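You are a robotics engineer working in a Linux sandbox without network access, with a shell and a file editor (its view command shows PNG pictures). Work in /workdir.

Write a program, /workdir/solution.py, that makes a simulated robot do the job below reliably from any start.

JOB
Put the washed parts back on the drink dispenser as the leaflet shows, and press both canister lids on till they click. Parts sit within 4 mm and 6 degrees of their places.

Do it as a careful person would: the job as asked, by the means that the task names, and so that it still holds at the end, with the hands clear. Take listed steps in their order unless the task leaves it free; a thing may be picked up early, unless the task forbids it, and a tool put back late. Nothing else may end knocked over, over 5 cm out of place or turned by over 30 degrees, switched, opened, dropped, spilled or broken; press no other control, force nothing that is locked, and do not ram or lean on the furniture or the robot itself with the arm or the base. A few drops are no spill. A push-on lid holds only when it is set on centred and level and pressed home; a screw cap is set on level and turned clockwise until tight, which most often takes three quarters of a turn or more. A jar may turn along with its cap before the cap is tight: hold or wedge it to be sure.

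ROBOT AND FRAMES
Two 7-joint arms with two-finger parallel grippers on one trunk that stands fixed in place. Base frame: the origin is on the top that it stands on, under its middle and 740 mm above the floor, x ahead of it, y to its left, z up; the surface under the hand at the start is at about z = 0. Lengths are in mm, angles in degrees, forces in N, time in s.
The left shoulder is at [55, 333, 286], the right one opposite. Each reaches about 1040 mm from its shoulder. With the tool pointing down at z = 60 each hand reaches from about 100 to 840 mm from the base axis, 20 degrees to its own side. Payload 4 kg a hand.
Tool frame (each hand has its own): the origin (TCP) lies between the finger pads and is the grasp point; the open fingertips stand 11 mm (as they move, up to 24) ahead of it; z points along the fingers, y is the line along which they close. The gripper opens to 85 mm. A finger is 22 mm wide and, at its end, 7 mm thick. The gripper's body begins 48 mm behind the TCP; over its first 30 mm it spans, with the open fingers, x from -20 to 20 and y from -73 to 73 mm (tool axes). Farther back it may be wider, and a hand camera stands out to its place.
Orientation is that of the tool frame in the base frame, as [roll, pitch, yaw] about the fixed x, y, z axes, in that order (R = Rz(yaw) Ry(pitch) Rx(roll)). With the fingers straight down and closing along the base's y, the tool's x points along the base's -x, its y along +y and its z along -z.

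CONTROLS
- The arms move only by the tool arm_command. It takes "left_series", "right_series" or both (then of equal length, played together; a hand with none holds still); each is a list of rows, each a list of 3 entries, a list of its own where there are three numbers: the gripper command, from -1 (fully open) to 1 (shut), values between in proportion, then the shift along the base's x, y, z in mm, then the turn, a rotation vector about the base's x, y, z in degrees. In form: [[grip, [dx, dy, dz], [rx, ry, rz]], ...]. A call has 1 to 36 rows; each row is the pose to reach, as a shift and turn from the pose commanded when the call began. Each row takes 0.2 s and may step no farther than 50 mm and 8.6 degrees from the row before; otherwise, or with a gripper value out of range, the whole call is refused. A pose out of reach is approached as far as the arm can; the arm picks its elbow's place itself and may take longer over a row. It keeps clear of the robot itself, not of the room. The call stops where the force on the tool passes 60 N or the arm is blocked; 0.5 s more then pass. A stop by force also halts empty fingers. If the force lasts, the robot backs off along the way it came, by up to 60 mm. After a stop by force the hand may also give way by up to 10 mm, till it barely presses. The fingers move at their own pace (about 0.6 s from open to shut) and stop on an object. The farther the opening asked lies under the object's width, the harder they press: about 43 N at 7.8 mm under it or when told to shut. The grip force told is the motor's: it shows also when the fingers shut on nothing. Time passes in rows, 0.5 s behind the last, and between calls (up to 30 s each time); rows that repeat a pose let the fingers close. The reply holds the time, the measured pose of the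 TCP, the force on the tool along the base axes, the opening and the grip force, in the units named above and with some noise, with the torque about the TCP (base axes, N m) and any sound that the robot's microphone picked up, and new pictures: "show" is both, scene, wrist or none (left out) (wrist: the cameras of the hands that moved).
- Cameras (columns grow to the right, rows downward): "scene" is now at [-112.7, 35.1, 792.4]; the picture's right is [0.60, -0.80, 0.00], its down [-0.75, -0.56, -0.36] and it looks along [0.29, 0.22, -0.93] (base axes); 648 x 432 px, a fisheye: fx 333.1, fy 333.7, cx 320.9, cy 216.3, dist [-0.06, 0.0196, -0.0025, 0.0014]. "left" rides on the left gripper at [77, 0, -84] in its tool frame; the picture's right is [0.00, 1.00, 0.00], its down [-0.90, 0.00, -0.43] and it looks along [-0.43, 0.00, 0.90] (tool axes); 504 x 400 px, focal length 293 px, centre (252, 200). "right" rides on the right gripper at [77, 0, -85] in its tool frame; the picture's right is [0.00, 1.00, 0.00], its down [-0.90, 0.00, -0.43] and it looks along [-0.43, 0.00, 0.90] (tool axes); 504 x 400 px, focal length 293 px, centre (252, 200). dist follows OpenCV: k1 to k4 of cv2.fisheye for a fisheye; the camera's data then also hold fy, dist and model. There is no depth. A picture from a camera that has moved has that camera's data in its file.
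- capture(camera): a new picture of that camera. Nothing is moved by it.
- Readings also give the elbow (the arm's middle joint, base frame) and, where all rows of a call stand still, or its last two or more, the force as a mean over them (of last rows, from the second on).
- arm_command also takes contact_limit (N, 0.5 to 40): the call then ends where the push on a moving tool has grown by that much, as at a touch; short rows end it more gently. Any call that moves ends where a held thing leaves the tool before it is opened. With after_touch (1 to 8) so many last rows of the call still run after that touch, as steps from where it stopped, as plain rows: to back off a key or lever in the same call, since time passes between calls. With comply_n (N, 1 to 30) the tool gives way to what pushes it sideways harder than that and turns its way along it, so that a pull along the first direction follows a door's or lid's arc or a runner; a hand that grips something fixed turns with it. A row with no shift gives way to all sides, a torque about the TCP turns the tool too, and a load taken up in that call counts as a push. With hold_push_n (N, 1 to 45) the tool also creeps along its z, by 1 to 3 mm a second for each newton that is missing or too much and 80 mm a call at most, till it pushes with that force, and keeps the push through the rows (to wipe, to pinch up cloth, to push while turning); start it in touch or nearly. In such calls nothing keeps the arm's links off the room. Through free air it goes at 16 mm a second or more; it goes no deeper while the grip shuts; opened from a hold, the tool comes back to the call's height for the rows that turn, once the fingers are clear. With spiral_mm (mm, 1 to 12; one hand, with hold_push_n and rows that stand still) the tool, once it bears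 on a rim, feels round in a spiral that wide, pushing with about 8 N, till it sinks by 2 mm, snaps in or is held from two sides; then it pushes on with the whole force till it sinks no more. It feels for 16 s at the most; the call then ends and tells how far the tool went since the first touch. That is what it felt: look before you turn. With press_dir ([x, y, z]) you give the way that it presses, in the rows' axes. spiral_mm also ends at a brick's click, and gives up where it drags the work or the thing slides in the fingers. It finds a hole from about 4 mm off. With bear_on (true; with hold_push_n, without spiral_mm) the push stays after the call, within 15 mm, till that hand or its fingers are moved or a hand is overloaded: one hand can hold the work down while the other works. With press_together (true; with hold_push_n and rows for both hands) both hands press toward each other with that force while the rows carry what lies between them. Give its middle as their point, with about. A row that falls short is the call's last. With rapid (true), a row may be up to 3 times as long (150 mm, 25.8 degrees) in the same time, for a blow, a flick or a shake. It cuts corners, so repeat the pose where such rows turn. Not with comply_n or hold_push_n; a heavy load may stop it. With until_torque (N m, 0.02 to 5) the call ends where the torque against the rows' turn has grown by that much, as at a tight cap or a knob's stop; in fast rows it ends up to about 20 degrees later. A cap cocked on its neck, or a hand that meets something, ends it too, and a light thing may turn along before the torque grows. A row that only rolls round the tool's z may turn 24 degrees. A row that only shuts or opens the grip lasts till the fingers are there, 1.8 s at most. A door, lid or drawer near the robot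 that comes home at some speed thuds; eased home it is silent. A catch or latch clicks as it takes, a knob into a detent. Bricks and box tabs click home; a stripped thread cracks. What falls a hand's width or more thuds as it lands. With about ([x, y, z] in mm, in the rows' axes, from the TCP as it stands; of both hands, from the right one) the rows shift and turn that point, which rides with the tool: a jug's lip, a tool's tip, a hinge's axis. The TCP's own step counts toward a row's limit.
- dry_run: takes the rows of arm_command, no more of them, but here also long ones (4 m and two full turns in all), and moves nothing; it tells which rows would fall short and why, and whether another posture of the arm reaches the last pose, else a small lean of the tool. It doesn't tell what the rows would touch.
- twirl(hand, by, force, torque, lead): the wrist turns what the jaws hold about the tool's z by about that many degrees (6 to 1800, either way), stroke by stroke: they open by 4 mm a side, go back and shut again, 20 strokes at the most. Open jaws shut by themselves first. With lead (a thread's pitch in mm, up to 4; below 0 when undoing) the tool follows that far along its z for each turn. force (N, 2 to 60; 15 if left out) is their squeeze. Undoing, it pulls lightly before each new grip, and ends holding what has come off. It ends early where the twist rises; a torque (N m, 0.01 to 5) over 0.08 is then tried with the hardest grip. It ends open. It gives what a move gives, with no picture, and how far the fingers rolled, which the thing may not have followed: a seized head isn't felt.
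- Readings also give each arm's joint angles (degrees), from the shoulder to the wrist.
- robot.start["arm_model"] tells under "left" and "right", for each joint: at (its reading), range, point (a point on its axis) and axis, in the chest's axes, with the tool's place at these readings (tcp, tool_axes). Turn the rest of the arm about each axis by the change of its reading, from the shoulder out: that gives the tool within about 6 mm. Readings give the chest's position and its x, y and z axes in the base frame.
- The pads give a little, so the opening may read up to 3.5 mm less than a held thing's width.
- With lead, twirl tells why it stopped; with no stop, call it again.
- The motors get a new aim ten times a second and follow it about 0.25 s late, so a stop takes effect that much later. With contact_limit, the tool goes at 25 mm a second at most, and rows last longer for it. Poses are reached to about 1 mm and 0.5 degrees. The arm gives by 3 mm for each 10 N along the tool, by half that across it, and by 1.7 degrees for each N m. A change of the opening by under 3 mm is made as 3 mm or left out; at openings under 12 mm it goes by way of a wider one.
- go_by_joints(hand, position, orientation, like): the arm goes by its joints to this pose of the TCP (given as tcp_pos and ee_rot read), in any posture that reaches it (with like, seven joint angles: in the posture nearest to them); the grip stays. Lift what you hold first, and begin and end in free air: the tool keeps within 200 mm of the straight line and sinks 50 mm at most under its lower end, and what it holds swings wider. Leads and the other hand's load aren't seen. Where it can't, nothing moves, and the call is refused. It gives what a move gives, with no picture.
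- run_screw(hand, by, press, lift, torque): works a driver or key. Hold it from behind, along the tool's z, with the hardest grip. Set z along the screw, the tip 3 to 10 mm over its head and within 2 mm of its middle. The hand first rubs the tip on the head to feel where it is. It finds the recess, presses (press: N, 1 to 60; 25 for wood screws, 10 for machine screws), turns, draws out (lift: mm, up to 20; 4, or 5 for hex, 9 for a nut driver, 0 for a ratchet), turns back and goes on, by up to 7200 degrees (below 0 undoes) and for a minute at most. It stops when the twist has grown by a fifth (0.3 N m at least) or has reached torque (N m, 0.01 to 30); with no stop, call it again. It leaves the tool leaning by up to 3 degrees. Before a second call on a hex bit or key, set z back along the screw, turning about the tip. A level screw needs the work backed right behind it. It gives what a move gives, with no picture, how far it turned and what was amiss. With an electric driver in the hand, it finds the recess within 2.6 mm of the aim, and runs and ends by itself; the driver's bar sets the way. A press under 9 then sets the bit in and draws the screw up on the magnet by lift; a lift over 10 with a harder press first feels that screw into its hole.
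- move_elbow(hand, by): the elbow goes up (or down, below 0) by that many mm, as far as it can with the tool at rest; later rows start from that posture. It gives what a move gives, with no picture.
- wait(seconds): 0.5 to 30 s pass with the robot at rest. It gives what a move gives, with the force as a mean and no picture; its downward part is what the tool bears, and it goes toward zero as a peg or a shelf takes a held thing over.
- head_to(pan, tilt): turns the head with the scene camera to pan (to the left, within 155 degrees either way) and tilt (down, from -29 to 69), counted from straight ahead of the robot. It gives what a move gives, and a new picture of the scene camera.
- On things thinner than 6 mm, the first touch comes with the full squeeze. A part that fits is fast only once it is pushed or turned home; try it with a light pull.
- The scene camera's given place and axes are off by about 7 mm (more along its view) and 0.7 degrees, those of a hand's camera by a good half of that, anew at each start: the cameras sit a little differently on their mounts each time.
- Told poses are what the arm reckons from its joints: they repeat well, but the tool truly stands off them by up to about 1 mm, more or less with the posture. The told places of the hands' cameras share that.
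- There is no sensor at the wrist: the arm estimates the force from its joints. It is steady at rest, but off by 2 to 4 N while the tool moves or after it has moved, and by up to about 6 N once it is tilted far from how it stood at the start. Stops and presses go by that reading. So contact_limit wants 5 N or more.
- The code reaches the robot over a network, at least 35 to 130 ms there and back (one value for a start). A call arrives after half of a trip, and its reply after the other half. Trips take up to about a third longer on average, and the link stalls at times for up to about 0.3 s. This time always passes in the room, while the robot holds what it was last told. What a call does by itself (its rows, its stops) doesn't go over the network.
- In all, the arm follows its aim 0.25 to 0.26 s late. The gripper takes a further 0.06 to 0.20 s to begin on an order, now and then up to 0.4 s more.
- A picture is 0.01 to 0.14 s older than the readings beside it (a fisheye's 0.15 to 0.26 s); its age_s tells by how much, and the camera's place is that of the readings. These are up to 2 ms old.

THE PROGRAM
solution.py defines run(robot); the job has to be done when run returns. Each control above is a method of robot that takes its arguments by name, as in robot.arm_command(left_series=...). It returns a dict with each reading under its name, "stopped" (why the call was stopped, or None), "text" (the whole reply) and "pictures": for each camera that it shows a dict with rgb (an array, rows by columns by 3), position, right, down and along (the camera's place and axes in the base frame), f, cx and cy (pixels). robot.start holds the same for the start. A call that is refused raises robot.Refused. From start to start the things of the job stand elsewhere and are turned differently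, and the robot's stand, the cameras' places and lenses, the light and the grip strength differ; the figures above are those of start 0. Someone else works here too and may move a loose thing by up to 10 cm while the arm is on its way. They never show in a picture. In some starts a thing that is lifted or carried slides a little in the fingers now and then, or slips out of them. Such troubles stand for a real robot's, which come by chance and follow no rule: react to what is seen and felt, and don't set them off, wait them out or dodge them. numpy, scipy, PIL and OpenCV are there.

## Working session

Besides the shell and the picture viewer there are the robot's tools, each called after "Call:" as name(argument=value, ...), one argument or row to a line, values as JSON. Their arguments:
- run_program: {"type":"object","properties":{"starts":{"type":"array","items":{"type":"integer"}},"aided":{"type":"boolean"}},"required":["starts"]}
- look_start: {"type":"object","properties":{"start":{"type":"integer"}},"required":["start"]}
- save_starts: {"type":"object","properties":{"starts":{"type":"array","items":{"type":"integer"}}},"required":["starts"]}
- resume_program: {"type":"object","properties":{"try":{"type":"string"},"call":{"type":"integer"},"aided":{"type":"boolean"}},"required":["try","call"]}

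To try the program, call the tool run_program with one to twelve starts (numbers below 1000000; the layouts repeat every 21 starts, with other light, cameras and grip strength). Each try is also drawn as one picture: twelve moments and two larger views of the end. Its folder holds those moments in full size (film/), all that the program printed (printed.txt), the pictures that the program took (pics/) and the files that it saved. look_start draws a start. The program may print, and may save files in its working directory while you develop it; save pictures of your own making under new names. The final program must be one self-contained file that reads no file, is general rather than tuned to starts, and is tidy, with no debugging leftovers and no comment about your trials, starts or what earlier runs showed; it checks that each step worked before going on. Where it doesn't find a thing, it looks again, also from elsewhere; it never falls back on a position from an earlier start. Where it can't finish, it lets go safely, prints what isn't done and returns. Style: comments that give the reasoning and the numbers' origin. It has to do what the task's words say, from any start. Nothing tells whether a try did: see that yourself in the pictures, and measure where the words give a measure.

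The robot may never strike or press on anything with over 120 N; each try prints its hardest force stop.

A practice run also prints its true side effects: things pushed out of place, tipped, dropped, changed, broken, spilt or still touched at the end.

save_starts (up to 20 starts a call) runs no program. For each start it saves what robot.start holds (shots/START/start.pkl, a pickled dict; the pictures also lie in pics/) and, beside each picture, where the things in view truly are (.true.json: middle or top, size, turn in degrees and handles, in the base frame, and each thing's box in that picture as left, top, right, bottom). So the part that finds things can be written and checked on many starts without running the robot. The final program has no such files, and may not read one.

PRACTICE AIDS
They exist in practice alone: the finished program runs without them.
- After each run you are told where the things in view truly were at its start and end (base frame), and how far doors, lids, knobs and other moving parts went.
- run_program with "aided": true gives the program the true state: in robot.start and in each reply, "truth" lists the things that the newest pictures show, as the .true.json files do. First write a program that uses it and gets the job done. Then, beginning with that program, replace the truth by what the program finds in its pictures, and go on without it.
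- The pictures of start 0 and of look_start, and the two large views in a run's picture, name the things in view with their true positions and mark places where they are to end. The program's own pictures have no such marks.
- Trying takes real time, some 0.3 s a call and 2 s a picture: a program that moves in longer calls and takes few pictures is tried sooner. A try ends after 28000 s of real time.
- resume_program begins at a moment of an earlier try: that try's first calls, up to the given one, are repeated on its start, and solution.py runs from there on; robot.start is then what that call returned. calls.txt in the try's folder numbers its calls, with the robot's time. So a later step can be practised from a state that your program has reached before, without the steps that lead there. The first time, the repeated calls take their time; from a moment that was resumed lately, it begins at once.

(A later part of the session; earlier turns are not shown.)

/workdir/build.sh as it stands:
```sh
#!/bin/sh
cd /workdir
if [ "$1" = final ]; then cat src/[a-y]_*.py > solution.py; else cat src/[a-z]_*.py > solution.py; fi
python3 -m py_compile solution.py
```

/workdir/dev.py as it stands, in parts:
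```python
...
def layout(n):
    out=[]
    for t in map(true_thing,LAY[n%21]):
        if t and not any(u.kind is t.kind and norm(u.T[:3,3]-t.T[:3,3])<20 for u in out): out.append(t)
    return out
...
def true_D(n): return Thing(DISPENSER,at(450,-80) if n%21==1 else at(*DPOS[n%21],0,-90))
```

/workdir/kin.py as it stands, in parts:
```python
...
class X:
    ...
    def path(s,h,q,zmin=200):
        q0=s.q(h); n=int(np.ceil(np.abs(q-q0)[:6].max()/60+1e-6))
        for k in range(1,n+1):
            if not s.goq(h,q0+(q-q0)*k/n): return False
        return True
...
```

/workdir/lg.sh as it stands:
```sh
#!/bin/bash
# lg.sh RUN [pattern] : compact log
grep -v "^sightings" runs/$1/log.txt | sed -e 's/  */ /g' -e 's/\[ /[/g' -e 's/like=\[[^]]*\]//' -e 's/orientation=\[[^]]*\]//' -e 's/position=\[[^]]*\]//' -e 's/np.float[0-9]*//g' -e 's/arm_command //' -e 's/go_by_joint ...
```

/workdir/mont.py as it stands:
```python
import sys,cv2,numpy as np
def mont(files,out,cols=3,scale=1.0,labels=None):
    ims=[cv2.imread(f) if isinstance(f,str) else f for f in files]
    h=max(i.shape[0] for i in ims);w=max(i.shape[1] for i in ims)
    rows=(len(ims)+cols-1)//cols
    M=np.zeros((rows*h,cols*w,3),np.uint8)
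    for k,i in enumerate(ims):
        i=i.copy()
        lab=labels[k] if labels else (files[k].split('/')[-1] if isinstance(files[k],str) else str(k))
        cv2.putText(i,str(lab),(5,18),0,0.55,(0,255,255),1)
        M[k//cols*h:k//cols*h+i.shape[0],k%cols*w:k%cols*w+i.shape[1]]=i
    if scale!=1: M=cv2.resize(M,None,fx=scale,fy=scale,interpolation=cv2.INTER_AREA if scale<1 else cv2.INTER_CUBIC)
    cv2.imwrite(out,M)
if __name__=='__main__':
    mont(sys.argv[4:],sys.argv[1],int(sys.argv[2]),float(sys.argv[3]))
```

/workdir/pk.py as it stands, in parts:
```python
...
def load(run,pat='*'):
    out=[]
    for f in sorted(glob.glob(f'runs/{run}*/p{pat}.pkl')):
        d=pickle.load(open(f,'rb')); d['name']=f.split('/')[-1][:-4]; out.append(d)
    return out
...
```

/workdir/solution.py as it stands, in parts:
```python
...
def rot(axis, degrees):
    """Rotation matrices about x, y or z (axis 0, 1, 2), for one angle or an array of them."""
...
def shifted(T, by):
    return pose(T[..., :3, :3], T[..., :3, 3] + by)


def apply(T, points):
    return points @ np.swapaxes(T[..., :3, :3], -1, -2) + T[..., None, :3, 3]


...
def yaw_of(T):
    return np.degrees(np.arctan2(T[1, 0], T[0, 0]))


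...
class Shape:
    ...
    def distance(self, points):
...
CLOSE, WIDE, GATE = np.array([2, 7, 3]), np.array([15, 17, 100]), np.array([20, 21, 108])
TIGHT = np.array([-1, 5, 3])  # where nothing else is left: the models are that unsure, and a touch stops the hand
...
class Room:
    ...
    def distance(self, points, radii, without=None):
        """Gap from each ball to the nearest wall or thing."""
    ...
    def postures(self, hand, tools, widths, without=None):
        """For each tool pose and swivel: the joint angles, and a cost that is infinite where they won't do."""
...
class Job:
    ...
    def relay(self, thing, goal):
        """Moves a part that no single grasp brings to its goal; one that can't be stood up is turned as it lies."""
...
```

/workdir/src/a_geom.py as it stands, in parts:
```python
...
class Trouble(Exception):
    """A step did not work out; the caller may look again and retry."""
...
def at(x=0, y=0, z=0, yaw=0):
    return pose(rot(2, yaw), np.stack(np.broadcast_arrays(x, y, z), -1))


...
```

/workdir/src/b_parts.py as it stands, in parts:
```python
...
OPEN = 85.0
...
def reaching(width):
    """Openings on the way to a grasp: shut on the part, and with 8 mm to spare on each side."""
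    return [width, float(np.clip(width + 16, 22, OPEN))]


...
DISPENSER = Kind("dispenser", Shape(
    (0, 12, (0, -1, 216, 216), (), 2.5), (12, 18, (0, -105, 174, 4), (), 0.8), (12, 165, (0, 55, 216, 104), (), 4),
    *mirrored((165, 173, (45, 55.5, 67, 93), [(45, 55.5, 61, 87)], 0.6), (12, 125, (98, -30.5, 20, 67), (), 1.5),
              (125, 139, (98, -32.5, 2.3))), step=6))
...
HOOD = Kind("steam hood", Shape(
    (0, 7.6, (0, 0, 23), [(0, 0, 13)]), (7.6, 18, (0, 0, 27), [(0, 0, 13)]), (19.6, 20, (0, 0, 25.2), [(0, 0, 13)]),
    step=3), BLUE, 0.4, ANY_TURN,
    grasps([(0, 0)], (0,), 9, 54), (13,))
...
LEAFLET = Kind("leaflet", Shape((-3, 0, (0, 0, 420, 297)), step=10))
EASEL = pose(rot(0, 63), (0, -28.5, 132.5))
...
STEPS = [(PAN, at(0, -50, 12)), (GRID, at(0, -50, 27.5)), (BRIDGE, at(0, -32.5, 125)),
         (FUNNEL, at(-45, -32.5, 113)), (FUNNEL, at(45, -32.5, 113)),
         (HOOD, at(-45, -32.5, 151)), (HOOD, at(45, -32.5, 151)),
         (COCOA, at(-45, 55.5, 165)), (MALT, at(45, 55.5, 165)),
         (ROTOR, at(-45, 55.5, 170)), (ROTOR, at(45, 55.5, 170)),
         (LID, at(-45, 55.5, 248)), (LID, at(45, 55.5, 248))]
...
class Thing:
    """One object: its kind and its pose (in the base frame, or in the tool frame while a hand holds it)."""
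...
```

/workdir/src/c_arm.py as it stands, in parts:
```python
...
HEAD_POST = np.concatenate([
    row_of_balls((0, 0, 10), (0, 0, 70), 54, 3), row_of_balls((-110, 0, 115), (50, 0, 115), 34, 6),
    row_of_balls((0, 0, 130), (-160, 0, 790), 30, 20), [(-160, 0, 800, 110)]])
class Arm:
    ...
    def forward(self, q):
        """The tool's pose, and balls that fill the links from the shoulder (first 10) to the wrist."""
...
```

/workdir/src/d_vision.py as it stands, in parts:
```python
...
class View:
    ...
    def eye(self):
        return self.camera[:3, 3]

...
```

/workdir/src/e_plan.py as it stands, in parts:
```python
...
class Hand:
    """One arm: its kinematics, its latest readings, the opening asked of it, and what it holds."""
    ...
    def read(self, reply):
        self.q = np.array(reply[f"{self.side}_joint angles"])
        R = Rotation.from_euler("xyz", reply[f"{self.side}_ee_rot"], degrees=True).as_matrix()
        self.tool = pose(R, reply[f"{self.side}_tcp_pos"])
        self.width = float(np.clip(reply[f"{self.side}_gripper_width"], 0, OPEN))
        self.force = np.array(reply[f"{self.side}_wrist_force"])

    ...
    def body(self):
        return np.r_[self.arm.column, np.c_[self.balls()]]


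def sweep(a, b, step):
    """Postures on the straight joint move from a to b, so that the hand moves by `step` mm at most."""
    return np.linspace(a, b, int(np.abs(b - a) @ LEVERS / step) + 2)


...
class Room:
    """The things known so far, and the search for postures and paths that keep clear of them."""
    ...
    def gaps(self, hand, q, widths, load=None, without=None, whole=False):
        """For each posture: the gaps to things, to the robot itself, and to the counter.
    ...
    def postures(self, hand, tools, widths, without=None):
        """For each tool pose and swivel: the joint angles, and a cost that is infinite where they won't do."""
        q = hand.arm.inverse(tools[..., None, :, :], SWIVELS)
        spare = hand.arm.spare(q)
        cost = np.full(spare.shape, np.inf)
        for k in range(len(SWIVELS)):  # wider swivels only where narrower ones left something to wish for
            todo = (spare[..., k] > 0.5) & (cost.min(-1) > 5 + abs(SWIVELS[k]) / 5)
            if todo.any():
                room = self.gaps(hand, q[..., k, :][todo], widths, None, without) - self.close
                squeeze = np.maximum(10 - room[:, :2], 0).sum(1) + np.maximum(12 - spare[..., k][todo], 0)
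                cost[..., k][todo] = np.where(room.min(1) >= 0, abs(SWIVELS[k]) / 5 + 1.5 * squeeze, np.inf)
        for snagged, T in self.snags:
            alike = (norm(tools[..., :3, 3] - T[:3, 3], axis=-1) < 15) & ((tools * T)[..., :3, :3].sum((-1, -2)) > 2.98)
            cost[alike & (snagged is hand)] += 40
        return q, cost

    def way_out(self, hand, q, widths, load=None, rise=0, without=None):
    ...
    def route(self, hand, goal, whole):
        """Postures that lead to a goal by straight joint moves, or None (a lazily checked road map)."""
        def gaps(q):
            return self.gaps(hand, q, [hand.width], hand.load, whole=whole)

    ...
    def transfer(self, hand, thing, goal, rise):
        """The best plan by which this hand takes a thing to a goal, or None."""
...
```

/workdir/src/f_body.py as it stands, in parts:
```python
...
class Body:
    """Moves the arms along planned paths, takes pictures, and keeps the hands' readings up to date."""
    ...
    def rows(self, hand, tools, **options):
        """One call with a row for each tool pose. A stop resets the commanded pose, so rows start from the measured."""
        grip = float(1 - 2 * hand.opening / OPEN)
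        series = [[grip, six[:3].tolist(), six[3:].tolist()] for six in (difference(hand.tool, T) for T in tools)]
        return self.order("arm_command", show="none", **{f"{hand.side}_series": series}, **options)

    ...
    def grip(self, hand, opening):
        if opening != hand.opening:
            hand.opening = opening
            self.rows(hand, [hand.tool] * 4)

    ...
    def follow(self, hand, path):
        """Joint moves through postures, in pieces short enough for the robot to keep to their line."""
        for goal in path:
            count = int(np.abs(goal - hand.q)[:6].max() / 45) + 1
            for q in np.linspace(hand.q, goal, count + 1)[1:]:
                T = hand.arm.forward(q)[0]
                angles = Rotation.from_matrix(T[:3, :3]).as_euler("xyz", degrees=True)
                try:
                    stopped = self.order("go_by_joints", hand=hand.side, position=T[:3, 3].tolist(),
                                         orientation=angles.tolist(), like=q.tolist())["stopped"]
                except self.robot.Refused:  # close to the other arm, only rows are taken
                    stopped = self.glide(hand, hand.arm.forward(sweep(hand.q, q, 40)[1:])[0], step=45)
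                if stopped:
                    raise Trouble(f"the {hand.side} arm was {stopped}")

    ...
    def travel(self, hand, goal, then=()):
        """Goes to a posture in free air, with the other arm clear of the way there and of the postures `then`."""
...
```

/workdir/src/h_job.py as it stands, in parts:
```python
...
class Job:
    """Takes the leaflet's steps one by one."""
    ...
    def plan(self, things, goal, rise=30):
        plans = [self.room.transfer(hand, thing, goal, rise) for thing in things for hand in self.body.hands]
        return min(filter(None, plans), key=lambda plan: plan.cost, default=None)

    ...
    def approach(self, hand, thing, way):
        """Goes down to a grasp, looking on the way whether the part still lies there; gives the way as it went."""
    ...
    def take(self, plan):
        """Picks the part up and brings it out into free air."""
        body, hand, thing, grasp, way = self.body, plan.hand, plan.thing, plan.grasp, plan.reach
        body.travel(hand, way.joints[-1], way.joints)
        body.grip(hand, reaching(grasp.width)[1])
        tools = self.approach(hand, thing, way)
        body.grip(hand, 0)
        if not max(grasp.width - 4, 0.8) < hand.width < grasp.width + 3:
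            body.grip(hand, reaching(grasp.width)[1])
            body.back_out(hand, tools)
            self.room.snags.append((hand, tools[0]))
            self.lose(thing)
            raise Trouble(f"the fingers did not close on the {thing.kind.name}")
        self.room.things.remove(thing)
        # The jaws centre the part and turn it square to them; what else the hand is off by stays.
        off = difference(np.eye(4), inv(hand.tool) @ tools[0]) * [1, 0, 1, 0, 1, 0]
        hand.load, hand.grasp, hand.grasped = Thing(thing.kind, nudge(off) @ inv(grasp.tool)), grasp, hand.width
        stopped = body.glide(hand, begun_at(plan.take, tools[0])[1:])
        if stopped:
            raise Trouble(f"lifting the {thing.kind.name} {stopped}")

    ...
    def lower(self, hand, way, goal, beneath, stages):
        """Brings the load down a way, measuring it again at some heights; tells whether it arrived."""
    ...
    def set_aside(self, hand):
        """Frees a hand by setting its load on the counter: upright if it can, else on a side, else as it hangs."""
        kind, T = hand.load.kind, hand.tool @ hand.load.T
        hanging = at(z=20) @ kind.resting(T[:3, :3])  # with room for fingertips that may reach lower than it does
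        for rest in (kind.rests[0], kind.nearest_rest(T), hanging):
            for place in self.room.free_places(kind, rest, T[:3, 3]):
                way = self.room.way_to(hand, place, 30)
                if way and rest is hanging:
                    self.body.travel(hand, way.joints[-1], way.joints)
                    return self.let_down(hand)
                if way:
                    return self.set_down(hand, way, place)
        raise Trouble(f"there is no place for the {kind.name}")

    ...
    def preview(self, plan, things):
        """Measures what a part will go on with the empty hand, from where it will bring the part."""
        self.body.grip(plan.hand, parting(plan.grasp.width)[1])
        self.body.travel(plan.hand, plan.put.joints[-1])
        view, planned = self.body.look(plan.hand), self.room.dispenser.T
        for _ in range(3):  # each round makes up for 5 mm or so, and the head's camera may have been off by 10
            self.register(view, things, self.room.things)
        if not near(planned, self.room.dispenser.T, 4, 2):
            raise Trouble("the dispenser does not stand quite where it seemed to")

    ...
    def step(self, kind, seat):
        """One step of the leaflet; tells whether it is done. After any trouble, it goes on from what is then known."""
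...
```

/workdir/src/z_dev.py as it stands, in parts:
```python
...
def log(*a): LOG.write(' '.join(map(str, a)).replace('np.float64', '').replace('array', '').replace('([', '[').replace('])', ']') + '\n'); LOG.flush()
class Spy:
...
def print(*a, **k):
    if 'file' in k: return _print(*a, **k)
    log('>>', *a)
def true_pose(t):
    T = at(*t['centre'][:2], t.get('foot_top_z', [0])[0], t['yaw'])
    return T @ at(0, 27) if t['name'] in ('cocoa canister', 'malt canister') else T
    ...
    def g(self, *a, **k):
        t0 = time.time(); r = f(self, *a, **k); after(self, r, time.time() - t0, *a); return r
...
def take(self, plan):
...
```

View /workdir/runs/042_start129/film.png

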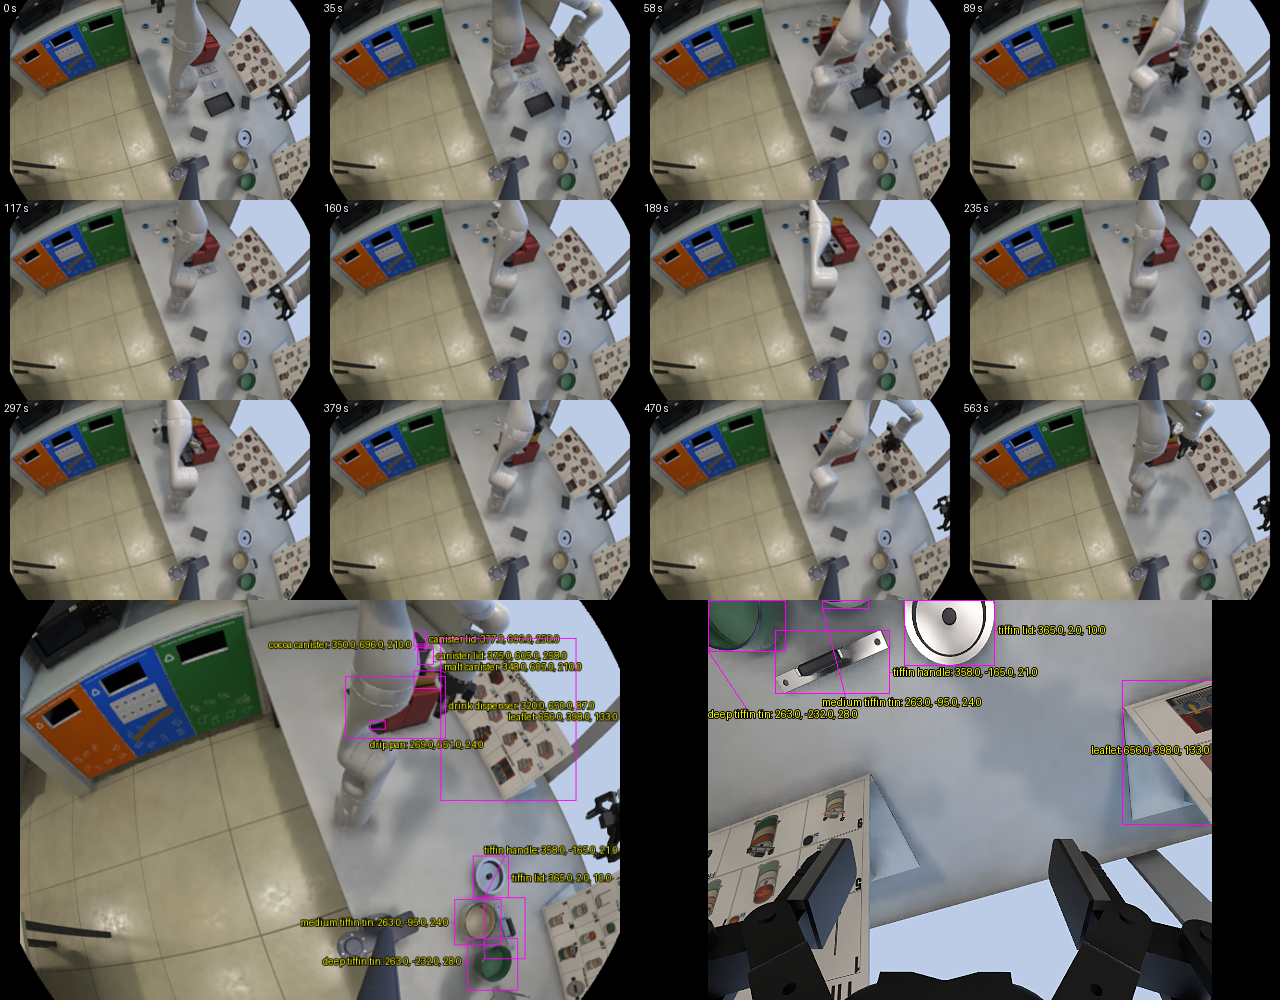

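```bash
cd /workdir; ls runs/042_start129/pics | tail -4; cat > /tmp/t72.py <<'E'
__import__('sys').path.insert(0,'/workdir')
from dev import *
n=2
st=pickle.load(open(f'shots/{n}/start.pkl','rb')); H=[Hand(st,s) for s in ('left','right')]; H[0].other,H[1].other=H[1],H[0]
room=Room(); room.things=[t for t in layout(n) if t.kind is not DISPENSER]+[true_D(n)]; room.floor=0
room.dispenser=room.things[-1]
for k,(kind,seat) in enumerate(STEPS[:7]):
    t=[t for t in room.things if t.kind is kind and t.seat is None][0]; goal=room.dispenser.T@seat
    if k<6: t.T=goal; t.seat=seat
t.T=at(-34,339)
for h in H:
    p=room.transfer(h,t,goal,13)
    print(h.side,p and (p.cost,p.take.tools[0][:3,2].round(2).tolist(),p.take.joints[0],p.take.joints[-1],p.take.tools[-1][:3,3],p.put.joints[-1]))
    if p:
        print(room.gaps(h,np.array(p.take.joints),[70],without=t).T)
        h.q=p.put.joints[-1]; path=room.route(h,p.take.joints[-1],False); print(path)
        for a,b in zip([h.q,*path],path): q=sweep(a,b,60); print(room.gaps(h,q,[70]).T); print(h.arm.forward(q)[0][:,:3,3].T)
print(H[0].arm.column); print(HEAD_POST)
E
python3 /tmp/t72.py; cat src/c_arm.py | sed -n 1,45p
```

```text
352_left.json
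352_left.png
356_left.json
356_left.png
left (np.float64(51.76120506216315), [0.57, -0.15, -0.81], array([-168.5,   42.4,    0. ,  138.1,    3.5,   35.6,   -0. ]), array([-168.5,   21.4,    0. ,  134.7,    2.4,   59.9,    1.6]), array([-39.3, 340.4, 140. ]), array([-19.4,  14.6,   0. , 120.5, -15. ,  78.5, -18.1]))
[[ 40.   40.   40.   40.   40.   40.   40.   40.   40.   40. ]
 [ 38.3  38.2  38.2  38.3  38.4  38.3  38.2  38.2  38.3  38.3]
 [ 13.3  25.3  37.3  49.3  61.3  73.3  85.3  97.3 109.3 121.3]]
[[ -84.3   -0.3    0.   120.3    0.    60.   -18.1]
 [-168.5   21.4    0.   134.7    2.4   59.9    1.6]]
[[ 30.2  27.5  26.   25.1  24.9  24.3  24.3  24.8  27.4  34.9  40.   40.   40.   40.   40.   40.   40.   40.   40.   40. ]
 [ 40.   40.   40.   40.   40.   40.   40.   40.   40.   40.   40.   40.   40.   40.   40.   40.   40.   40.   40.   40. ]
 [201.3 199.9 198.7 197.8 197.2 196.9 196.8 197.  197.6 198.4 199.5 200.9 202.7 204.7 207.1 209.7 212.7 216.  219.6 223.5]]
[[241.4 245.  247.3 248.4 248.2 246.6 243.8 239.5 233.9 226.9 218.6 208.9 197.9 185.7 172.2 157.5 141.7 124.8 107.   88.3]
 [308.9 325.5 342.6 359.9 377.5 395.2 412.9 430.5 448.  465.2 482.  498.3 514.  529.  543.2 556.4 568.7 579.8 589.8 598.4]
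 [220.  218.6 217.6 216.7 216.1 215.8 215.7 215.9 216.3 217.  218.  219.3 220.9 222.8 224.9 227.3 230.1 233.1 236.4 240. ]]
[[ 40.   40.   40.   40.   40.   40.   40.   40.   40.   40.   40.   40.   40.   40.   40.   40.   40.   40.   40.   40.   40.   40.   40.   40.   40.   40. ]
 [ 40.   40.   40.   40.   40.   40.   40.   40.   40.   40.   40.   40.   40.   40.   40.   40.   40.   40.   40.   40.   40.   40.   40.   40.   40.   38.3]
 [223.5 216.3 209.3 202.5 196.  189.7 183.7 177.9 172.4 167.2 162.2 157.6 153.1 149.  145.1 141.5 138.2 135.2 132.5 130.  127.8 125.9 124.4 123.  122.  121.3]]
[[ 88.3  71.8  56.   40.8  26.3  12.8   0.1 -11.6 -22.3 -32.  -40.5 -47.9 -54.2 -59.3 -63.3 -66.2 -67.9 -68.5 -68.1 -66.6 -64.1 -60.8 -56.5 -51.5 -45.7 -39.3]
 [598.4 594.2 588.8 582.4 574.9 566.4 557.1 547.  536.3 524.9 513.  500.8 488.2 475.4 462.6 449.7 436.9 424.3 412.  400.1 388.6 377.6 367.3 357.6 348.6 340.4]
 [240.  233.3 226.8 220.5 214.4 208.5 202.8 197.4 192.1 187.2 182.4 177.9 173.6 169.5 165.7 162.1 158.8 155.7 152.9 150.3 148.  145.9 144.  142.4 141.1 140. ]]
right (np.float64(41.72412726329226), [0.21, 0.0, -0.98], array([ 96.3,  70.8, -25. ,  40.3,  36.1,  77.4,  64.1]), array([ 98.6,  53.1, -25. ,  25.1,  32.2, 107.3,  74. ]), array([-25.9, 287.9, 314.3]), array([ 78.6,  46.3,   0. ,  53.7,   9.4,  72.2, 129.1]))
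[[ 40.   40.   40.   40.   40.   40.   40.   40.   40.   40.   40.   40.   40.   40.   40.   40.   40.   40.   40.   40.   40.   40.   40.   40.   40.   40. ]
 [ 16.8  17.8  17.9  17.8  17.8  17.8  17.8  17.5  16.5  15.4  14.2  15.9  14.1  11.7   9.    8.6   8.    7.5  12.9  12.9  12.6  17.9  13.2  18.1  16.1  22.4]
 [ 13.4  25.4  37.4  49.4  61.4  73.4  85.4  97.4 109.4 121.4 133.4 145.  157.  169.  181.  192.7 204.3 216.  224.4 236.  247.6 256.  268.  276.4 288.1 296.5]]
[[ 83.9  32.3   0.   37.6   0.  110.1 129.1]
 [ 98.6  53.1 -25.   25.1  32.2 107.3  74. ]]
[[ 34.7  40.   40.   40.   40.   40.   40.   40.   40.   40.   40.   40. ]
 [ 40.   40.   40.   40.   40.   40.   40.   40.   40.   40.   40.   40. ]
 [201.4 221.9 242.5 263.  283.5 303.9 324.2 344.5 364.6 384.4 404.1 423.5]]
[[235.8 225.4 214.7 203.7 192.5 181.2 169.8 158.4 147.1 136.  125.1 114.5]
 [304.  298.  291.  283.2 274.5 264.9 254.3 242.8 230.3 216.8 202.4 187.1]
 [219.3 239.7 260.1 280.5 300.9 321.2 341.5 361.6 381.5 401.3 420.8 440. ]]
[[ 40.   40.   40.   40.   40.   40.   40.   40.   40.   40.   40.   40.   40.   40.   40.   40.   40.   40.   40. ]
 [ 40.   40.   40.   40.   40.   40.   40.   40.   40.   40.   35.7  29.2  24.   20.3  18.3  18.2  19.9  23.2  22.4]
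 [423.5 416.2 408.9 401.7 394.5 387.4 380.4 373.3 366.4 359.4 352.4 345.5 338.6 331.6 324.7 317.7 310.6 303.6 296.5]]
[[114.5 108.  101.4  94.6  87.6  80.5  73.1  65.6  57.9  50.   42.   33.9  25.6  17.3   8.8   0.2  -8.4 -17.1 -25.9]
 [187.1 193.8 200.5 207.1 213.6 220.  226.3 232.4 238.3 244.2 249.8 255.3 260.6 265.6 270.5 275.2 279.7 283.9 287.9]
 [440.  433.3 426.5 419.8 413.1 406.3 399.5 392.7 385.9 379.  372.1 365.1 358.  350.9 343.8 336.5 329.2 321.8 314.3]]
[[ 60.1 329.9   0.   46. ]
 [ 60.1 329.9   9.9  46. ]
 [ 60.1 329.9  19.7  46. ]
 [ 60.1 329.9  29.6  46. ]
 [ 60.1 329.9  39.4  46. ]
 [ 60.1 329.9  49.3  46. ]
 [ 60.1 329.9  59.1  46. ]
 [ 60.1 329.9  69.   46. ]
 [ 60.1 329.9  78.8  46. ]
 [ 60.1 329.9  88.7  46. ]
 [ 60.1 329.9  98.6  46. ]
 [ 60.1 329.9 108.4  46. ]
 [ 60.1 329.9 118.3  46. ]
 [ 60.1 329.9 128.1  46. ]
 [ 60.1 329.9 138.   46. ]
 [ 60.1 329.9 147.8  46. ]
 [ 60.1 329.9 157.7  46. ]
 [ 60.1 329.9 167.5  46. ]
 [ 60.1 329.9 177.4  46. ]
 [ 60.1 329.9 187.2  46. ]
 [ 60.1 329.9 197.1  46. ]
 [ 60.1 329.9 207.   46. ]
 [ 60.1 329.9 216.8  46. ]
 [ 60.1 329.9 226.7  46. ]
 [ 60.1 329.9 236.5  46. ]
 [ 60.1 329.9 246.4  46. ]
 [ 60.1 329.9 256.2  46. ]
 [ 60.1 329.9 266.1  46. ]
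 [ 60.1 329.9 275.9  46. ]
 [ 60.1 329.9 285.8  46. ]]
[[   0.     0.    10.    54. ]
 [   0.     0.    40.    54. ]
 [   0.     0.    70.    54. ]
 [-110.     0.   115.    34. ]
 [ -78.     0.   115.    34. ]
 [ -46.     0.   115.    34. ]
 [ -14.     0.   115.    34. ]
 [  18.     0.   115.    34. ]
 [  50.     0.   115.    34. ]
 [   0.     0.   130.    30. ]
 [  -8.4    0.   164.7   30. ]
 [ -16.8    0.   199.5   30. ]
 [ -25.3    0.   234.2   30. ]
 [ -33.7    0.   268.9   30. ]
 [ -42.1    0.   303.7   30. ]
 [ -50.5    0.   338.4   30. ]
 [ -58.9    0.   373.2   30. ]
 [ -67.4    0.   407.9   30. ]
 [ -75.8    0.   442.6   30. ]
 [ -84.2    0.   477.4   30. ]
 [ -92.6    0.   512.1   30. ]
 [-101.1    0.   546.8   30. ]
 [-109.5    0.   581.6   30. ]
 [-117.9    0.   616.3   30. ]
 [-126.3    0.   651.1   30. ]
 [-134.7    0.   685.8   30. ]
 [-143.2    0.   720.5   30. ]
 [-151.6    0.   755.3   30. ]
 [-160.     0.   790.    30. ]
 [-160.     0.   800.   110. ]]
# ---------------------------------------------------------------------------------- the robot's body

def row_of_balls(start, end, radius, count):
    centres = np.linspace(start, end, count)
    return np.c_[centres, np.full(count, radius)]


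# The head's post: its foot, the flat bar on that, the leaning rod, and the head itself.
HEAD_POST = np.concatenate([
    row_of_balls((0, 0, 10), (0, 0, 70), 54, 3), row_of_balls((-110, 0, 115), (50, 0, 115), 34, 6),
    row_of_balls((0, 0, 130), (-160, 0, 790), 30, 20), [(-160, 0, 800, 110)]])


class Arm:
    """Closed-form kinematics of one seven-joint arm, with its sizes taken from the robot's own model."""

    def __init__(self, start, side):
        model = start["arm_model"][side]
        points = np.array(model["point"] + [model["tcp"]]) + start["chest position"]
        axes = np.array(model["axis"])
        for i, angle in enumerate(model["at"]):  # turn every joint back to zero: the arm then stands upright
            R = Rotation.from_rotvec(-axes[i] / norm(axes[i]) * angle, degrees=True).as_matrix()
            points[i + 1:] = (points[i + 1:] - points[i]) @ R.T + points[i]
            axes[i + 1:] = axes[i + 1:] @ R.T
        self.sign = np.sign(axes[:, 1] + axes[:, 2])
        self.shoulder = np.array([*points[0, :2], points[1, 2]])
        self.offsets = np.diff(points[[0, 2, 6], 1])
        self.lengths = np.diff(points[[1, 3, 5, 7], 2])
        self.low, self.high = np.array(model["range"]).T
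        self.column = row_of_balls(self.shoulder * [1, 1, 0], self.shoulder, 46, 30)

    def forward(self, q):
        """The tool's pose, and balls that fill the links from the shoulder (first 10) to the wrist."""
        t = np.moveaxis(np.asarray(q) * self.sign, -1, 0)
        upper = rot(2, t[0]) @ rot(1, t[1])
        fore = upper @ rot(2, t[2]) @ rot(1, t[3])
        wrist_joint = fore @ rot(2, t[4])
        R = wrist_joint @ rot(1, t[5]) @ rot(2, t[6] + 180)
        elbow = self.shoulder + upper @ [0, self.offsets[0], self.lengths[0]]
        wrist = elbow + fore @ [0, self.offsets[1], self.lengths[1]]
        centres = [self.shoulder + k * upper[..., 1] for k in (-20, 20)]
        centres += [self.shoulder + k * (elbow - self.shoulder) for k in np.arange(1, 9) / 9]
        centres += [elbow + k * fore[..., 1] for k in (-20, 20)]
        centres += [elbow + k * (wrist - elbow) for k in np.arange(1, 6) / 6]
        centres += [wrist + k * wrist_joint[..., 1] for k in (-14, 14)]
```

```bash
cd /workdir; python3 - <<'E'
p='src/e_plan.py'; s=open(p).read()
old=s[s.index("        for snagged, T in self.snags:"):s.index("        return q, cost\n")]
new='''        for snagged, T in self.snags:  # each failure speaks against that pose, and a little against that hand there
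            apart, alike = norm(tools[..., :3, 3] - T[:3, 3], axis=-1), (tools * T)[..., :3, :3].sum((-1, -2)) > 2.98
            cost += (snagged is hand) * (30 * (alike & (apart < 15)) + 10 * (apart < 60))[..., None]
'''
s=s.replace(old,new); open(p,'w').write(s)
p='src/f_body.py'; s=open(p).read()
s=s.replace('''raise Trouble(f"the {hand.side} arm was {stopped}")''','''raise Trouble(f"a move of the {hand.side} arm ended early: {stopped}")''')
open(p,'w').write(s)
p='src/h_job.py'; s=open(p).read()
s=s.replace('''        body.travel(hand, way.joints[-1], way.joints)
        body.grip(hand, reaching(grasp.width)[1])
        tools = self.approach(hand, thing, way)
''','''        body.go_to_top(hand, way)
        body.grip(hand, reaching(grasp.width)[1])
        tools = self.approach(hand, thing, way)
''')
s=s.replace("            body.travel(hand, way.joints[-1], way.joints)\n            if self.lower(","            body.go_to_top(hand, way)\n            if self.lower(")
s=s.replace("self.body.travel(hand, way.joints[-1], way.joints)","self.body.go_to_top(hand, way)")
s=s.replace("self.body.travel(plan.hand, plan.put.joints[-1])","self.body.go_to_top(plan.hand, plan.put)")
open(p,'w').write(s)
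p='src/f_body.py'; s=open(p).read()
s=s.rstrip('\n')+'''

    def go_to_top(self, hand, way):
        """Goes to where a way ends in free air; a way that can't be reached counts as a snag in later plans."""
        try:
            self.travel(hand, way.joints[-1], way.joints)
        except Trouble:
            if not self.lost:
                self.room.snags.append((hand, way.tools[0]))
            raise


'''
open(p,'w').write(s)
E
grep -n "travel(" src/[a-y]*.py; tail -5 src/f_body.py | cat -A | cut -c1-60; head -2 src/g_find.py
cp /tmp/z_dev_clean.py src/z_dev.py; cat >> src/z_dev.py <<'E'

def run(robot):
    st = dict(robot.start); st['arm_model'] = pickle.load(open('/workdir/shots/2/start.pkl', 'rb'))['arm_model']
    st['pictures'] = {c: robot.capture(camera=c)['pictures'][c] for c in ('left', 'right', 'scene')}
    spy = Spy(robot); spy.start = st; pickle.dump(st, open('start.pkl', 'wb'))
    job = Job(spy); room = job.room
    K = {k.name: k for k, _ in STEPS}
    room.dispenser = Thing(DISPENSER, at(270, 350, 0, -90), np.eye(4)); room.things = [room.dispenser]; room.floor = 0
    for t in pickle.load(open('/workdir/layouts.pkl', 'rb'))[2]:
        if t['name'] in K and not any(u.kind is K[t['name']] and norm((u.T - true_pose(t))[:3, 3]) < 20 for u in room.things): room.things.append(Thing(K[t['name']], true_pose(t)))
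    room.things.append(Thing(LEAFLET, at(644, 18, 0, -92) @ EASEL))
    for kind, seat in STEPS[:6]:
        t = [t for t in room.things if t.kind is kind and t.seat is None][0]; t.T = room.dispenser.T @ seat; t.seat = seat
    [t for t in room.things if t.kind is HOOD and t.seat is None][0].T = at(-34, 339)
    for h in job.body.hands: h.opening = h.width
    log('>> result', job.step(*STEPS[6]))
E
./build.sh
```

```text
src/f_body.py:132:    def travel(self, hand, goal, then=()):
src/f_body.py:149:            self.travel(hand, way.joints[-1], way.joints)
src/g_find.py:175:                    self.body.travel(hand, q)
            if not self.lost:$
                self.room.snags.append((hand, way.tools[0]))
            raise$
$
$
# ---------------------------------------------------------------------------------- finding things
```

Call:
resume_program(
  try="042_start128",
  call=194,
  aided=true,
)

```text
start 128: the program ran to its end; ended at 505 s after 60 calls; force stops 0; side effects: none; picture: runs/043_start128/film.png
truly, at the start (base frame, mm): drip pan middle [203.0, -80.0, 12.0], turned -31.0 degrees; cup grid middle [190.0, 132.0, 11.0], turned 16.0 degrees; bowl bridge middle [452.0, 263.0, 13.0], turned -91.0 degrees; mixing funnel middle [406.0, 551.0, 23.0], turned -13.0 degrees; steam hood middle [-11.0, 677.0, 10.0], turned 98.0 degrees; cocoa canister middle [238.0, 522.0, 45.0], turned -81.0 degrees; powder rotor middle [495.0, 695.0, 37.0], turned 25.0 degrees; mixing funnel middle [185.0, 864.0, 23.0], turned 88.0 degrees; steam hood middle [-9.0, 412.0, 10.0], turned 83.0 degrees; malt canister middle [285.0, 641.0, 45.0], turned -103.0 degrees; powder rotor middle [360.0, 794.0, 37.0], turned 58.0 degrees; canister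 lid middle [456.0, 65.0, 10.0], turned 68.0 degrees; canister lid middle [371.0, -51.0, 10.0], turned 49.0 degrees; drink dispenser middle [270.0, 350.0, 87.0], turned -90.0 degrees; leaflet middle [644.0, 18.0, 133.0], turned -92.0 degrees
truly, at the end (base frame, mm): drip pan middle [218.0, 351.0, 24.0], turned 90.0 degrees; cup grid middle [219.0, 351.0, 38.0], turned 90.0 degrees; bowl bridge middle [237.0, 350.0, 138.0], turned -90.0 degrees; mixing funnel middle [237.0, 396.0, 136.0], turned -13.0 degrees; steam hood middle [238.0, 395.0, 161.0], turned 9.0 degrees; cocoa canister middle [238.0, 522.0, 45.0], turned -81.0 degrees; mixing funnel middle [238.0, 305.0, 136.0], turned 4.0 degrees; steam hood middle [239.0, 305.0, 161.0], turned -99.0 degrees; powder rotor middle [360.0, 794.0, 37.0], turned 58.0 degrees; canister lid middle [456.0, 65.0, 10.0], turned 68.0 degrees; canister lid middle [371.0, -51.0, 10.0], turned 49.0 degrees; drink dispenser middle [270.0, 350.0, 87.0], turned -90.0 degrees; leaflet middle [644.0, 18.0, 133.0], turned -92.0 degrees
```

```bash
cd /workdir; ./lg.sh 043_start128 | grep -v -E "capture| view " | cut -c1-330 | head -70
```

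```text
PLAN 0.9s ('right', 'steam hood', 41, [-2. , 0. , 31.3], [0.21, 0.0, -0.98], [96.3, 70.8, -25. , 40.3, 36.1, 77.3, 64.1], [79.5, 49.9, 0. , 53.2, 11.4, 71.9, 112.5])
 #1 5s J left    -> [55.1 587.3 171.2] q [-91. 18. -2. 117. 2. 63. 1.] w 70.8 F [1.4 -0.6 -0.2] 
 #2 7s J left    -> [278.4 653.3 240. ] q [-55. 15. 1. 102. 0. 63. 1.] w 70.8 F [0.5 -0.7 0.9] 
 #3 9s J right    -> [100.9 57.2 439.8] q [81. 11. -3. 70. 1. 99. 112.] w 60.1 F [-1.2 1. -0.7] 
 #4 10s J right    -> [-26.2 287.3 314.2] q [99. 53. -23. 25. 30. 107. 74.] w 60.1 F [-1.4 1.3 0.4] 
 #5 11s right 4 rows to -0.65 [0. 0. 0.] [0. 0. 0.] -> [-25.9 288.1 314.7] q [99. 53. -23. 25. 30. 107. 74.] w 70.0 F [-1.5 1.4 -0.2] 
refresh 0.1s True steam hood [-33.7 338.2 -0. ] [0.65, 1.0] ([0.3, -0.8, -0. , 0. ], 0)
 #7 13s right 24 rows to -0.65 [-9.8 50.1 -259.4] [0. -0. -0.] cl=8 -> [-25.1 291.2 310. ] q [99. 54. -23. 25. 30. 107. 75.] w 70.0 F [-1.3 1.8 0.5] 
 #8 14s right 1 rows to -0.65 [10.6 -25. 25. ] [0. 0. 0.] -> [-15.5 266.8 333.9] q [97. 48. -24. 32. 29. 106. 73.] w 70.0 F [-1.1 1.6 -0.4] 
 #9 15s right 3 rows to -0.65 [-10.1 20.4 -19.6] [0. -0. -0.] -> [-25.1 286.8 315.4] q [99. 53. -23. 25. 30. 107. 74.] w 70.0 F [-1.3 1.4 -0.1] 
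>> the hand did not get down to the steam hood
PLAN 0.9s ('right', 'steam hood', 48, [-2. , 0. , 31.3], [0.21, 0.0, -0.98], [93.9, 65.3, -25. , 54.1, 38.3, 64.8, 88.3], [79.7, 60.1, 0. , 31.9, 11.3, 92.1, 70.3])
 #10 17s right 4 rows to -0.41 [0. 0. 0.] [0. 0. 0.] -> [-25.1 286.8 315.6] q [99. 53. -23. 25. 30. 107. 74.] w 60.1 F [-0.8 1.5 0.1] 
 REFUSED go_by_joints {'hand': 'left', 'position': [53.2, 719.9, 240. ], 'orientation': [180. , 0. , 90.1], 'like': [-91.2, 15.1, 0. , 101.8, 0. , 63.1, 1.1]} it found no way there; nothing moved
 #11 20s left 12 rows to -0.67 [-225. 66.5 0. ] [0. -0.2 35. ] -> [52.8 719.6 240.5] q [-62. 17. 38. 103. -12. 64. 14.] w 70.8 F [1.7 0. 0.2] 
 #12 22s J right    -> [100.8 57.4 440.5] q [82. 11. -3. 70. 1. 99. 71.] w 60.1 F [-1.3 2.2 -0.5] 
 #13 24s J right    -> [296.4 133.2 440.4] q [63. 32. 0. 37. -0. 110. 72.] w 60.1 F [-0.9 1.8 0.3] 
 #14 25s J right    -> [235.9 305.9 219.9] q [80. 60. 2. 24. 10. 99. 72.] w 60.1 F [-1.4 1.8 -0.9] 
preview ('dispenser', [-1.1, 0.1, 0. , 0.1]) ('funnel', [-0.9, -0.1, 0. , 0. ])
 #16 30s J left    -> [101. 718.3 240.5] q [-82. 15. 2. 102. -0. 63. 14.] w 70.8 F [0.3 -0.7 0.4] 
 #17 31s J right    -> [167.4 206.3 359.7] q [81. 36. -1. 47. 6. 99. 71.] w 60.1 F [-1.4 2. 0.3] 
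 #18 32s J right    -> [100.7 57.5 440.4] q [79. 11. -6. 70. 1. 99. 71.] w 60.1 F [-0.6 1.3 0.6] 
 #19 33s J right    -> [88.4 -61.4 340.8] q [83. -6. -0. 106. 0. 80. 98.] w 60.1 F [-1.9 1. 0.1] 
 #20 35s J right    -> [52. 164.8 326.2] q [90. 25. -12. 72. 16. 84. 98.] w 60.1 F [-1.7 1.8 -0.3] 
 REFUSED go_by_joints {'hand': 'right', 'position': [-38.4, 337.3, 210.9], 'orientation': [180., 12., -150.], 'like': [96.3, 55.9, -25. , 39.2, 32.4, 86.1, 97.6]} it found no way there; nothing moved
 #21 37s right 24 rows to -0.41 [-90.4 172.5 -115.3] [2.3 -0.7 9.3] -> [13.5 247.3 289.6] q [95. 37. -13. 59. 20. 83. 99.] w 60.1 F [-2.5 0. 0. ] 
 #22 38s right 1 rows to -0.41 [25. -25. 25.] [0. 0. 0.] -> [38.2 222.2 314. ] q [92. 32. -13. 63. 19. 83. 102.] w 60.1 F [-1.6 1.6 -1. ] 
>> a move of the right arm ended early: fell short
PLAN 1.0s ('left', 'steam hood', 48, [-5.5, 0. , 32. ], [0.59, 0.0, -0.81], [-168.6, 42.3, 0. , 138.2, 3.7, 35.5, -0.1], [11.3, 22.7, 0. , 117.2, 2.2, 76.1, 2.4])
 #23 41s left 4 rows to -0.41 [0. 0. 0.] [0. 0. 0.] -> [101. 718.1 240.3] q [-82. 15. 2. 102. -0. 63. 14.] w 59.6 F [0.4 -0.8 0.3] 
 #24 42s J right    -> [296.4 133.5 340.5] q [64. 29. 1. 61. -1. 90. 102.] w 60.1 F [-0.2 1.9 -1.5] 
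 #25 43s J right    -> [401.4 62.9 340.3] q [48. 30. -2. 61. 1. 90. 101.] w 60.1 F [-1.9 1.1 0.3] 
 #26 45s J left    -> [254.5 584.4 219.4] q [-52. 16. 0. 106. 0. 70. 10.] w 59.6 F [-0.3 0.4 -0.5] 
 #27 46s J left    -> [292. 422.8 212.7] q [-20. 18. 0. 110. 1. 76. 6.] w 59.6 F [1.6 1.4 1.1] 
 #28 47s J left    -> [241.6 303.3 220. ] q [11. 19. -0. 114. 2. 83. 2.] w 59.6 F [2. 0.6 2.3] 
preview ('dispenser', [-0.7, 0.3, -0. , 0.1]) ('funnel', [-0.9, 0.6, -0. , 0. ])
 #30 51s J left    -> [333.7 409.8 214.4] q [-15. 17. 1. 108. 1. 73. 3.] w 59.6 F [1.8 -0.1 0.6] 
 #31 52s J left    -> [349.9 591.1 240.3] q [-42. 15. 0. 102. -0. 63. 2.] w 59.6 F [1.4 -1. -0.2] 
 #32 54s J left    -> [87.3 628.1 188.2] q [-83. 16. 2. 113. 0. 63. 3.] w 59.6 F [2.4 -1.2 0.2] 
 #33 56s J left    -> [-64.3 487.2 158.6] q [-124. 18. 3. 123. 1. 63. 3.] w 59.6 F [1.1 0. -0.2] 
 #34 58s J left    -> [-38.9 339.3 151.6] q [-165. 19. 4. 134. 2. 63. 3.] w 59.6 F [-0.9 -1.2 -1.6] 
 #35 58s left 4 rows to -0.65 [0. 0. 0.] [0. 0. 0.] -> [-39. 339.3 151.6] q [-165. 19. 4. 134. 2. 63. 3.] w 70.8 F [-0.8 -1.2 -1.6] 
refresh 0.1s True steam hood [-33. 338. -0.] [0.41, 0.89] ([1., -1., -0., -0.], 0)
 #37 62s left 9 rows to -0.65 [0.7 0.2 -95.6] [0.1 -0. -0.1] cl=8 -> [-37.6 339.7 56.9] q [-160. 38. 11. 138. -4. 41. 10.] w 70.8 F [0.6 -1.9 0.1] 
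 #39 64s left 2 rows to -0.65 [-1. 0.1 -24.9] [0.1 0.1 0.3] cl=8 -> [-39.5 340.1 31.5] q [-162. 42. 10. 138. -6. 35. 12.] w 70.8 F [-0.7 -1.8 -1.4] 
 #41 66s left 4 rows to 1.00 [0. 0. 0.] [0. 0. 0.] -> [-39. 339.6 31.5] q [-162. 42. 10. 139. -6. 35. 12.] w 53.6 F [-0.2 -1.7 -1.5] 
 #42 69s left 10 rows to 1.00 [0.7 -0.1 120.5] [-0.3 -0.1 -0.2] -> [-38.6 339.5 152. ] q [-158. 19. 14. 134. -0. 63. 7.] w 53.6 F [1.6 -1.7 -2.3] 
 #43 73s J left    -> [-73.3 499.2 183.1] q [-117. 16. 12. 119. -1. 69. 6.] w 53.6 F [1.1 -2.4 -0.7] 
 #44 76s J left    -> [88.6 643.7 247.8] q [-80. 14. 5. 104. -0. 75. 5.] w 53.6 F [0.6 0.5 -1.2] 
 #45 79s J left    -> [350.1 591.1 340.3] q [-43. 11. -1. 88. 0. 81. 2.] w 53.6 F [1. -0.1 0.8] 
 #46 82s J left    -> [342.9 412.2 260.8] q [-16. 15. -1. 101. 1. 82. 2.] w 53.6 F [1.3 0.6 1.8] 
 #47 84s J left    -> [241.3 303.7 219.9] q [11. 19. -0. 114. 2. 83. 2.] w 53.6 F [0.2 1.1 0.5] 
measure 1.1s in hand [-6.4 0. 31.5] [0. -0. -144.2] err ([-1. , 0.6, 0.5, -0. ], 0) ('dispenser', [-0.8, 0.3, -0. , 0.1]) ('funnel', [-1.1, 0.6, -0. , 0. ])
 #49 88s left 3 rows to 1.00 [1.8 0.2 -24.4] [-0.3 -0.2 0.1] cl=8 -> [243. 303.9 195.4] q [11. 21. -0. 116. 2. 78. 3.] w 53.6 F [0.8 2.1 1.9] 
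measure 1.0s in hand [-6.4 0. 31.5] [0. -0. -144.2] err ([-1. , 0.5, -0.1, -0. ], 0) ('dispenser', [-0.5, 0.4, -0. , 0.2]) ('funnel', [-0.9, 0.6, -0. , -0. ])
 #51 92s left 6 rows to 1.00 [0.3 0. -15.9] [0.1 0.2 -0.1] cl=8 -> [243.7 303.8 182.4] q [11. 23. -0. 117. 2. 76. 2.] w 53.6 F [1.1 1.6 2.9] stopped in row 6 (left hand): the force on the tool changed by as much as was asked; the commanded pose now lies on the row's line, as far along as the tool got
measure 0.9s in hand [-6.1 0.1 31.5] [0. -0. -144.2] err ([-1. , 0.3, -0.1, -0. ], 0) ('dispenser', [-0.6, 0.7, -0. , -0.1]) ('funnel', [-1.2, 1.1, -0. , -0. ])
 #53 95s left 4 rows to -0.40 [0. 0. 0.] [0. 0. 0.] -> [243.6 303.8 182.4] q [11. 23. -0. 117. 2. 76. 2.] w 59.6 F [0.9 1.7 2.4] 
 #54 95s left 4 rows to -0.40 [0. 0. 37.] [0. 0. 0.] -> [243.6 303.6 219.5] q [11. 19. -0. 114. 2. 83. 3.] w 59.6 F [1.4 2.5 1.8] 
inspected steam hood [0.3 1.3 0. -0. -0. 0. ]
>> result True
```

```bash
cd /workdir; cp /tmp/z_dev_clean.py src/z_dev.py; cp keep/final_v4.py solution.py; cat > /tmp/t73.py <<'E'
__import__('sys').path.insert(0,'/workdir')
from dev import *
from multiprocessing import Pool
class J(Job):
    def __init__(s,room,H): s.room=room; s.body=type('B',(),dict(hands=H))
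    def take(s,plan): s.first=plan
    def set_down(s,h,way,place): s.place=place
    def lose(s,t): pass
def one(n):
    rng=np.random.default_rng(n+int(sys.argv[2]))
    st=pickle.load(open(f'shots/{n}/start.pkl','rb')); H=[Hand(st,s) for s in ('left','right')]; H[0].other,H[1].other=H[1],H[0]
    room=Room(); room.things=[t for t in layout(n) if t.kind is not DISPENSER]+[true_D(n)]; room.floor=0
    room.dispenser=D=room.things[-1]; job=J(room,H); out=[]
    for kind,seat in STEPS:
        c=[t for t in room.things if t.kind is kind and t.seat is None]; goal=room.dispenser.T@seat
        if not c: t=Thing(kind,goal); t.seat=seat; room.things.append(t); continue
        t=c[0]; T0=t.T
        for r in range(int(sys.argv[3])):
            for _ in range(80):
                a=rng.uniform(0,360); t.T=shifted(T0@at(yaw=rng.uniform(-30,30)),rot(2,a)[:,0]*rng.uniform(40,100))
                P=apply(t.T,t.shape.hull)
                if room.distance(P,0,t).min()>8 and norm(P[:,None,:2]-[(0,0),(60,330),(60,-330)],axis=2).min()>60 and apply(inv(D.T),P)[:,1].min()>-335: break
            else: continue
            t1=time.time(); T1=t.T; how='fail'; p=None
            for name,close in (('',CLOSE),('tight ',TIGHT)):
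                room.close=close; p=job.plan([t],goal,kind.stages[0])
                if p: how=name+'direct'; break
                can=any(np.isfinite(room.postures(h,T1@kind.turns@g.tool,reaching(g.width),t)[1]).any() for h in H for g in kind.takes)
                if can:
                    try: job.relay(t,goal); how=name+'relay'; p=job.first; break
                    except Trouble: pass
            nb=min([u for u in room.things if u is not t],key=lambda u:u.shape.distance(apply(inv(u.T),P)).min())
            out.append((kind.name,how,round(time.time()-t1),n,T1[:2,3].round(),round(float(yaw_of(T1))),nb.kind.name,round(float(nb.shape.distance(apply(inv(nb.T),P)).min())),round(float(norm(P[:,None,:2]-[(0,0),(60,330),(60,-330)],axis=2).min())),p and round(float(p.cost))))
        t.T=goal; t.seat=seat
    return out
with Pool(2) as p: R=sum(p.map(one,eval(sys.argv[1]),1),[])
from collections import Counter
for k in dict.fromkeys(r[0] for r in R): print(k,dict(Counter(r[1] for r in R if r[0]==k)))
for r in R:
    if r[1]=='fail' or r[2]>40: print(r)
E
time timeout 570 python3 /tmp/t73.py "range(21)" 0 2
```

```text
drip pan {'direct': 41, 'relay': 1}
cup grid {'direct': 40, 'relay': 2}
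bowl bridge {'direct': 40, 'relay': 2}
mixing funnel {'direct': 80}
steam hood {'direct': 75, 'fail': 1}
cocoa canister {'direct': 42}
malt canister {'direct': 42}
powder rotor {'direct': 78, 'relay': 4}
canister lid {'direct': 84}
('steam hood', 'fail', 0, 8, array([ 347., 1251.]), 52, 'malt canister', 281, 937, None)
real	2m14.292s
user	4m24.215s
sys	0m0.380s
```

```bash
cd /workdir; cat > /tmp/z_soak.py <<'E'

# dev only: parts are let go at random points of their routes, while moving
RNG = np.random.default_rng()
SOAK = dict(n=-1, when=set(RNG.choice(13, 4, replace=False).tolist()), armed=False)
_step = Job.step
def step(self, kind, seat):
    SOAK['n'] += 1; SOAK['armed'] = SOAK['n'] in SOAK['when']
    return _step(self, kind, seat)
Job.step = step
_follow = Body.follow
def follow(self, hand, path):
    if hand.load and SOAK['armed']:
        SOAK['armed'] = False
        qs = np.concatenate([sweep(a, b, 25)[1:] for a, b in zip([hand.q, *path], path)])
        legs = np.concatenate([[k] * (len(sweep(a, b, 25)) - 1) for k, (a, b) in enumerate(zip([hand.q, *path], path))])
        i = int(RNG.uniform(0, 1) * max(len(qs) - 4, 0))
        _follow(self, hand, [*path[:legs[i]], qs[i]])
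        log('>> FORCED DROP', hand.load.kind.name, (inv(self.room.dispenser.T) @ hand.tool @ hand.load.T)[:3, 3])
        hand.opening = min(hand.grasped + 14, OPEN); tools = hand.arm.forward(qs[i:i + 4])[0]
        try: self.rows(hand, [*tools, tools[-1], tools[-1]])
        except self.robot.Refused: self.rows(hand, [hand.tool] * 4)
        self.grip(hand, 0)
    return _follow(self, hand, path)
Body.follow = follow
E
cat /tmp/z_dev_clean.py /tmp/z_soak.py > src/z_dev.py; ./build.sh
cat > so.sh <<'E'
#!/bin/bash
# so.sh RUN : forced drops and what came of them
for d in runs/$1_start*; do echo "== $d"; ./lg.sh $(basename $d) "^>>|^fallen|Error" | sed -e 's/^fallen [0-9.]*s 0.0 None/f-/' -e 's/^fallen [0-9.]*s \([0-9.]*\) .*, \([0-9]*\)))$/f\1\/\2°/' -e 's/^fallen [0-9.]*s \([0-9.]*\) .*None)$/f\1\/?/' -e 's/>> //' -e 's/FORCED DROP/\nDROP/' -e 's/^the [a-z]* \([a-z]*\) slipped out/slip/' -e 's/the [a-z]* [a-z]* is not where it was/moved/' | cut -c1-70 | uniq | tr '\n' ';' | sed -e 's/;;/\n  /g'; echo; done
E
chmod +x so.sh
```

```text
(no output)
```

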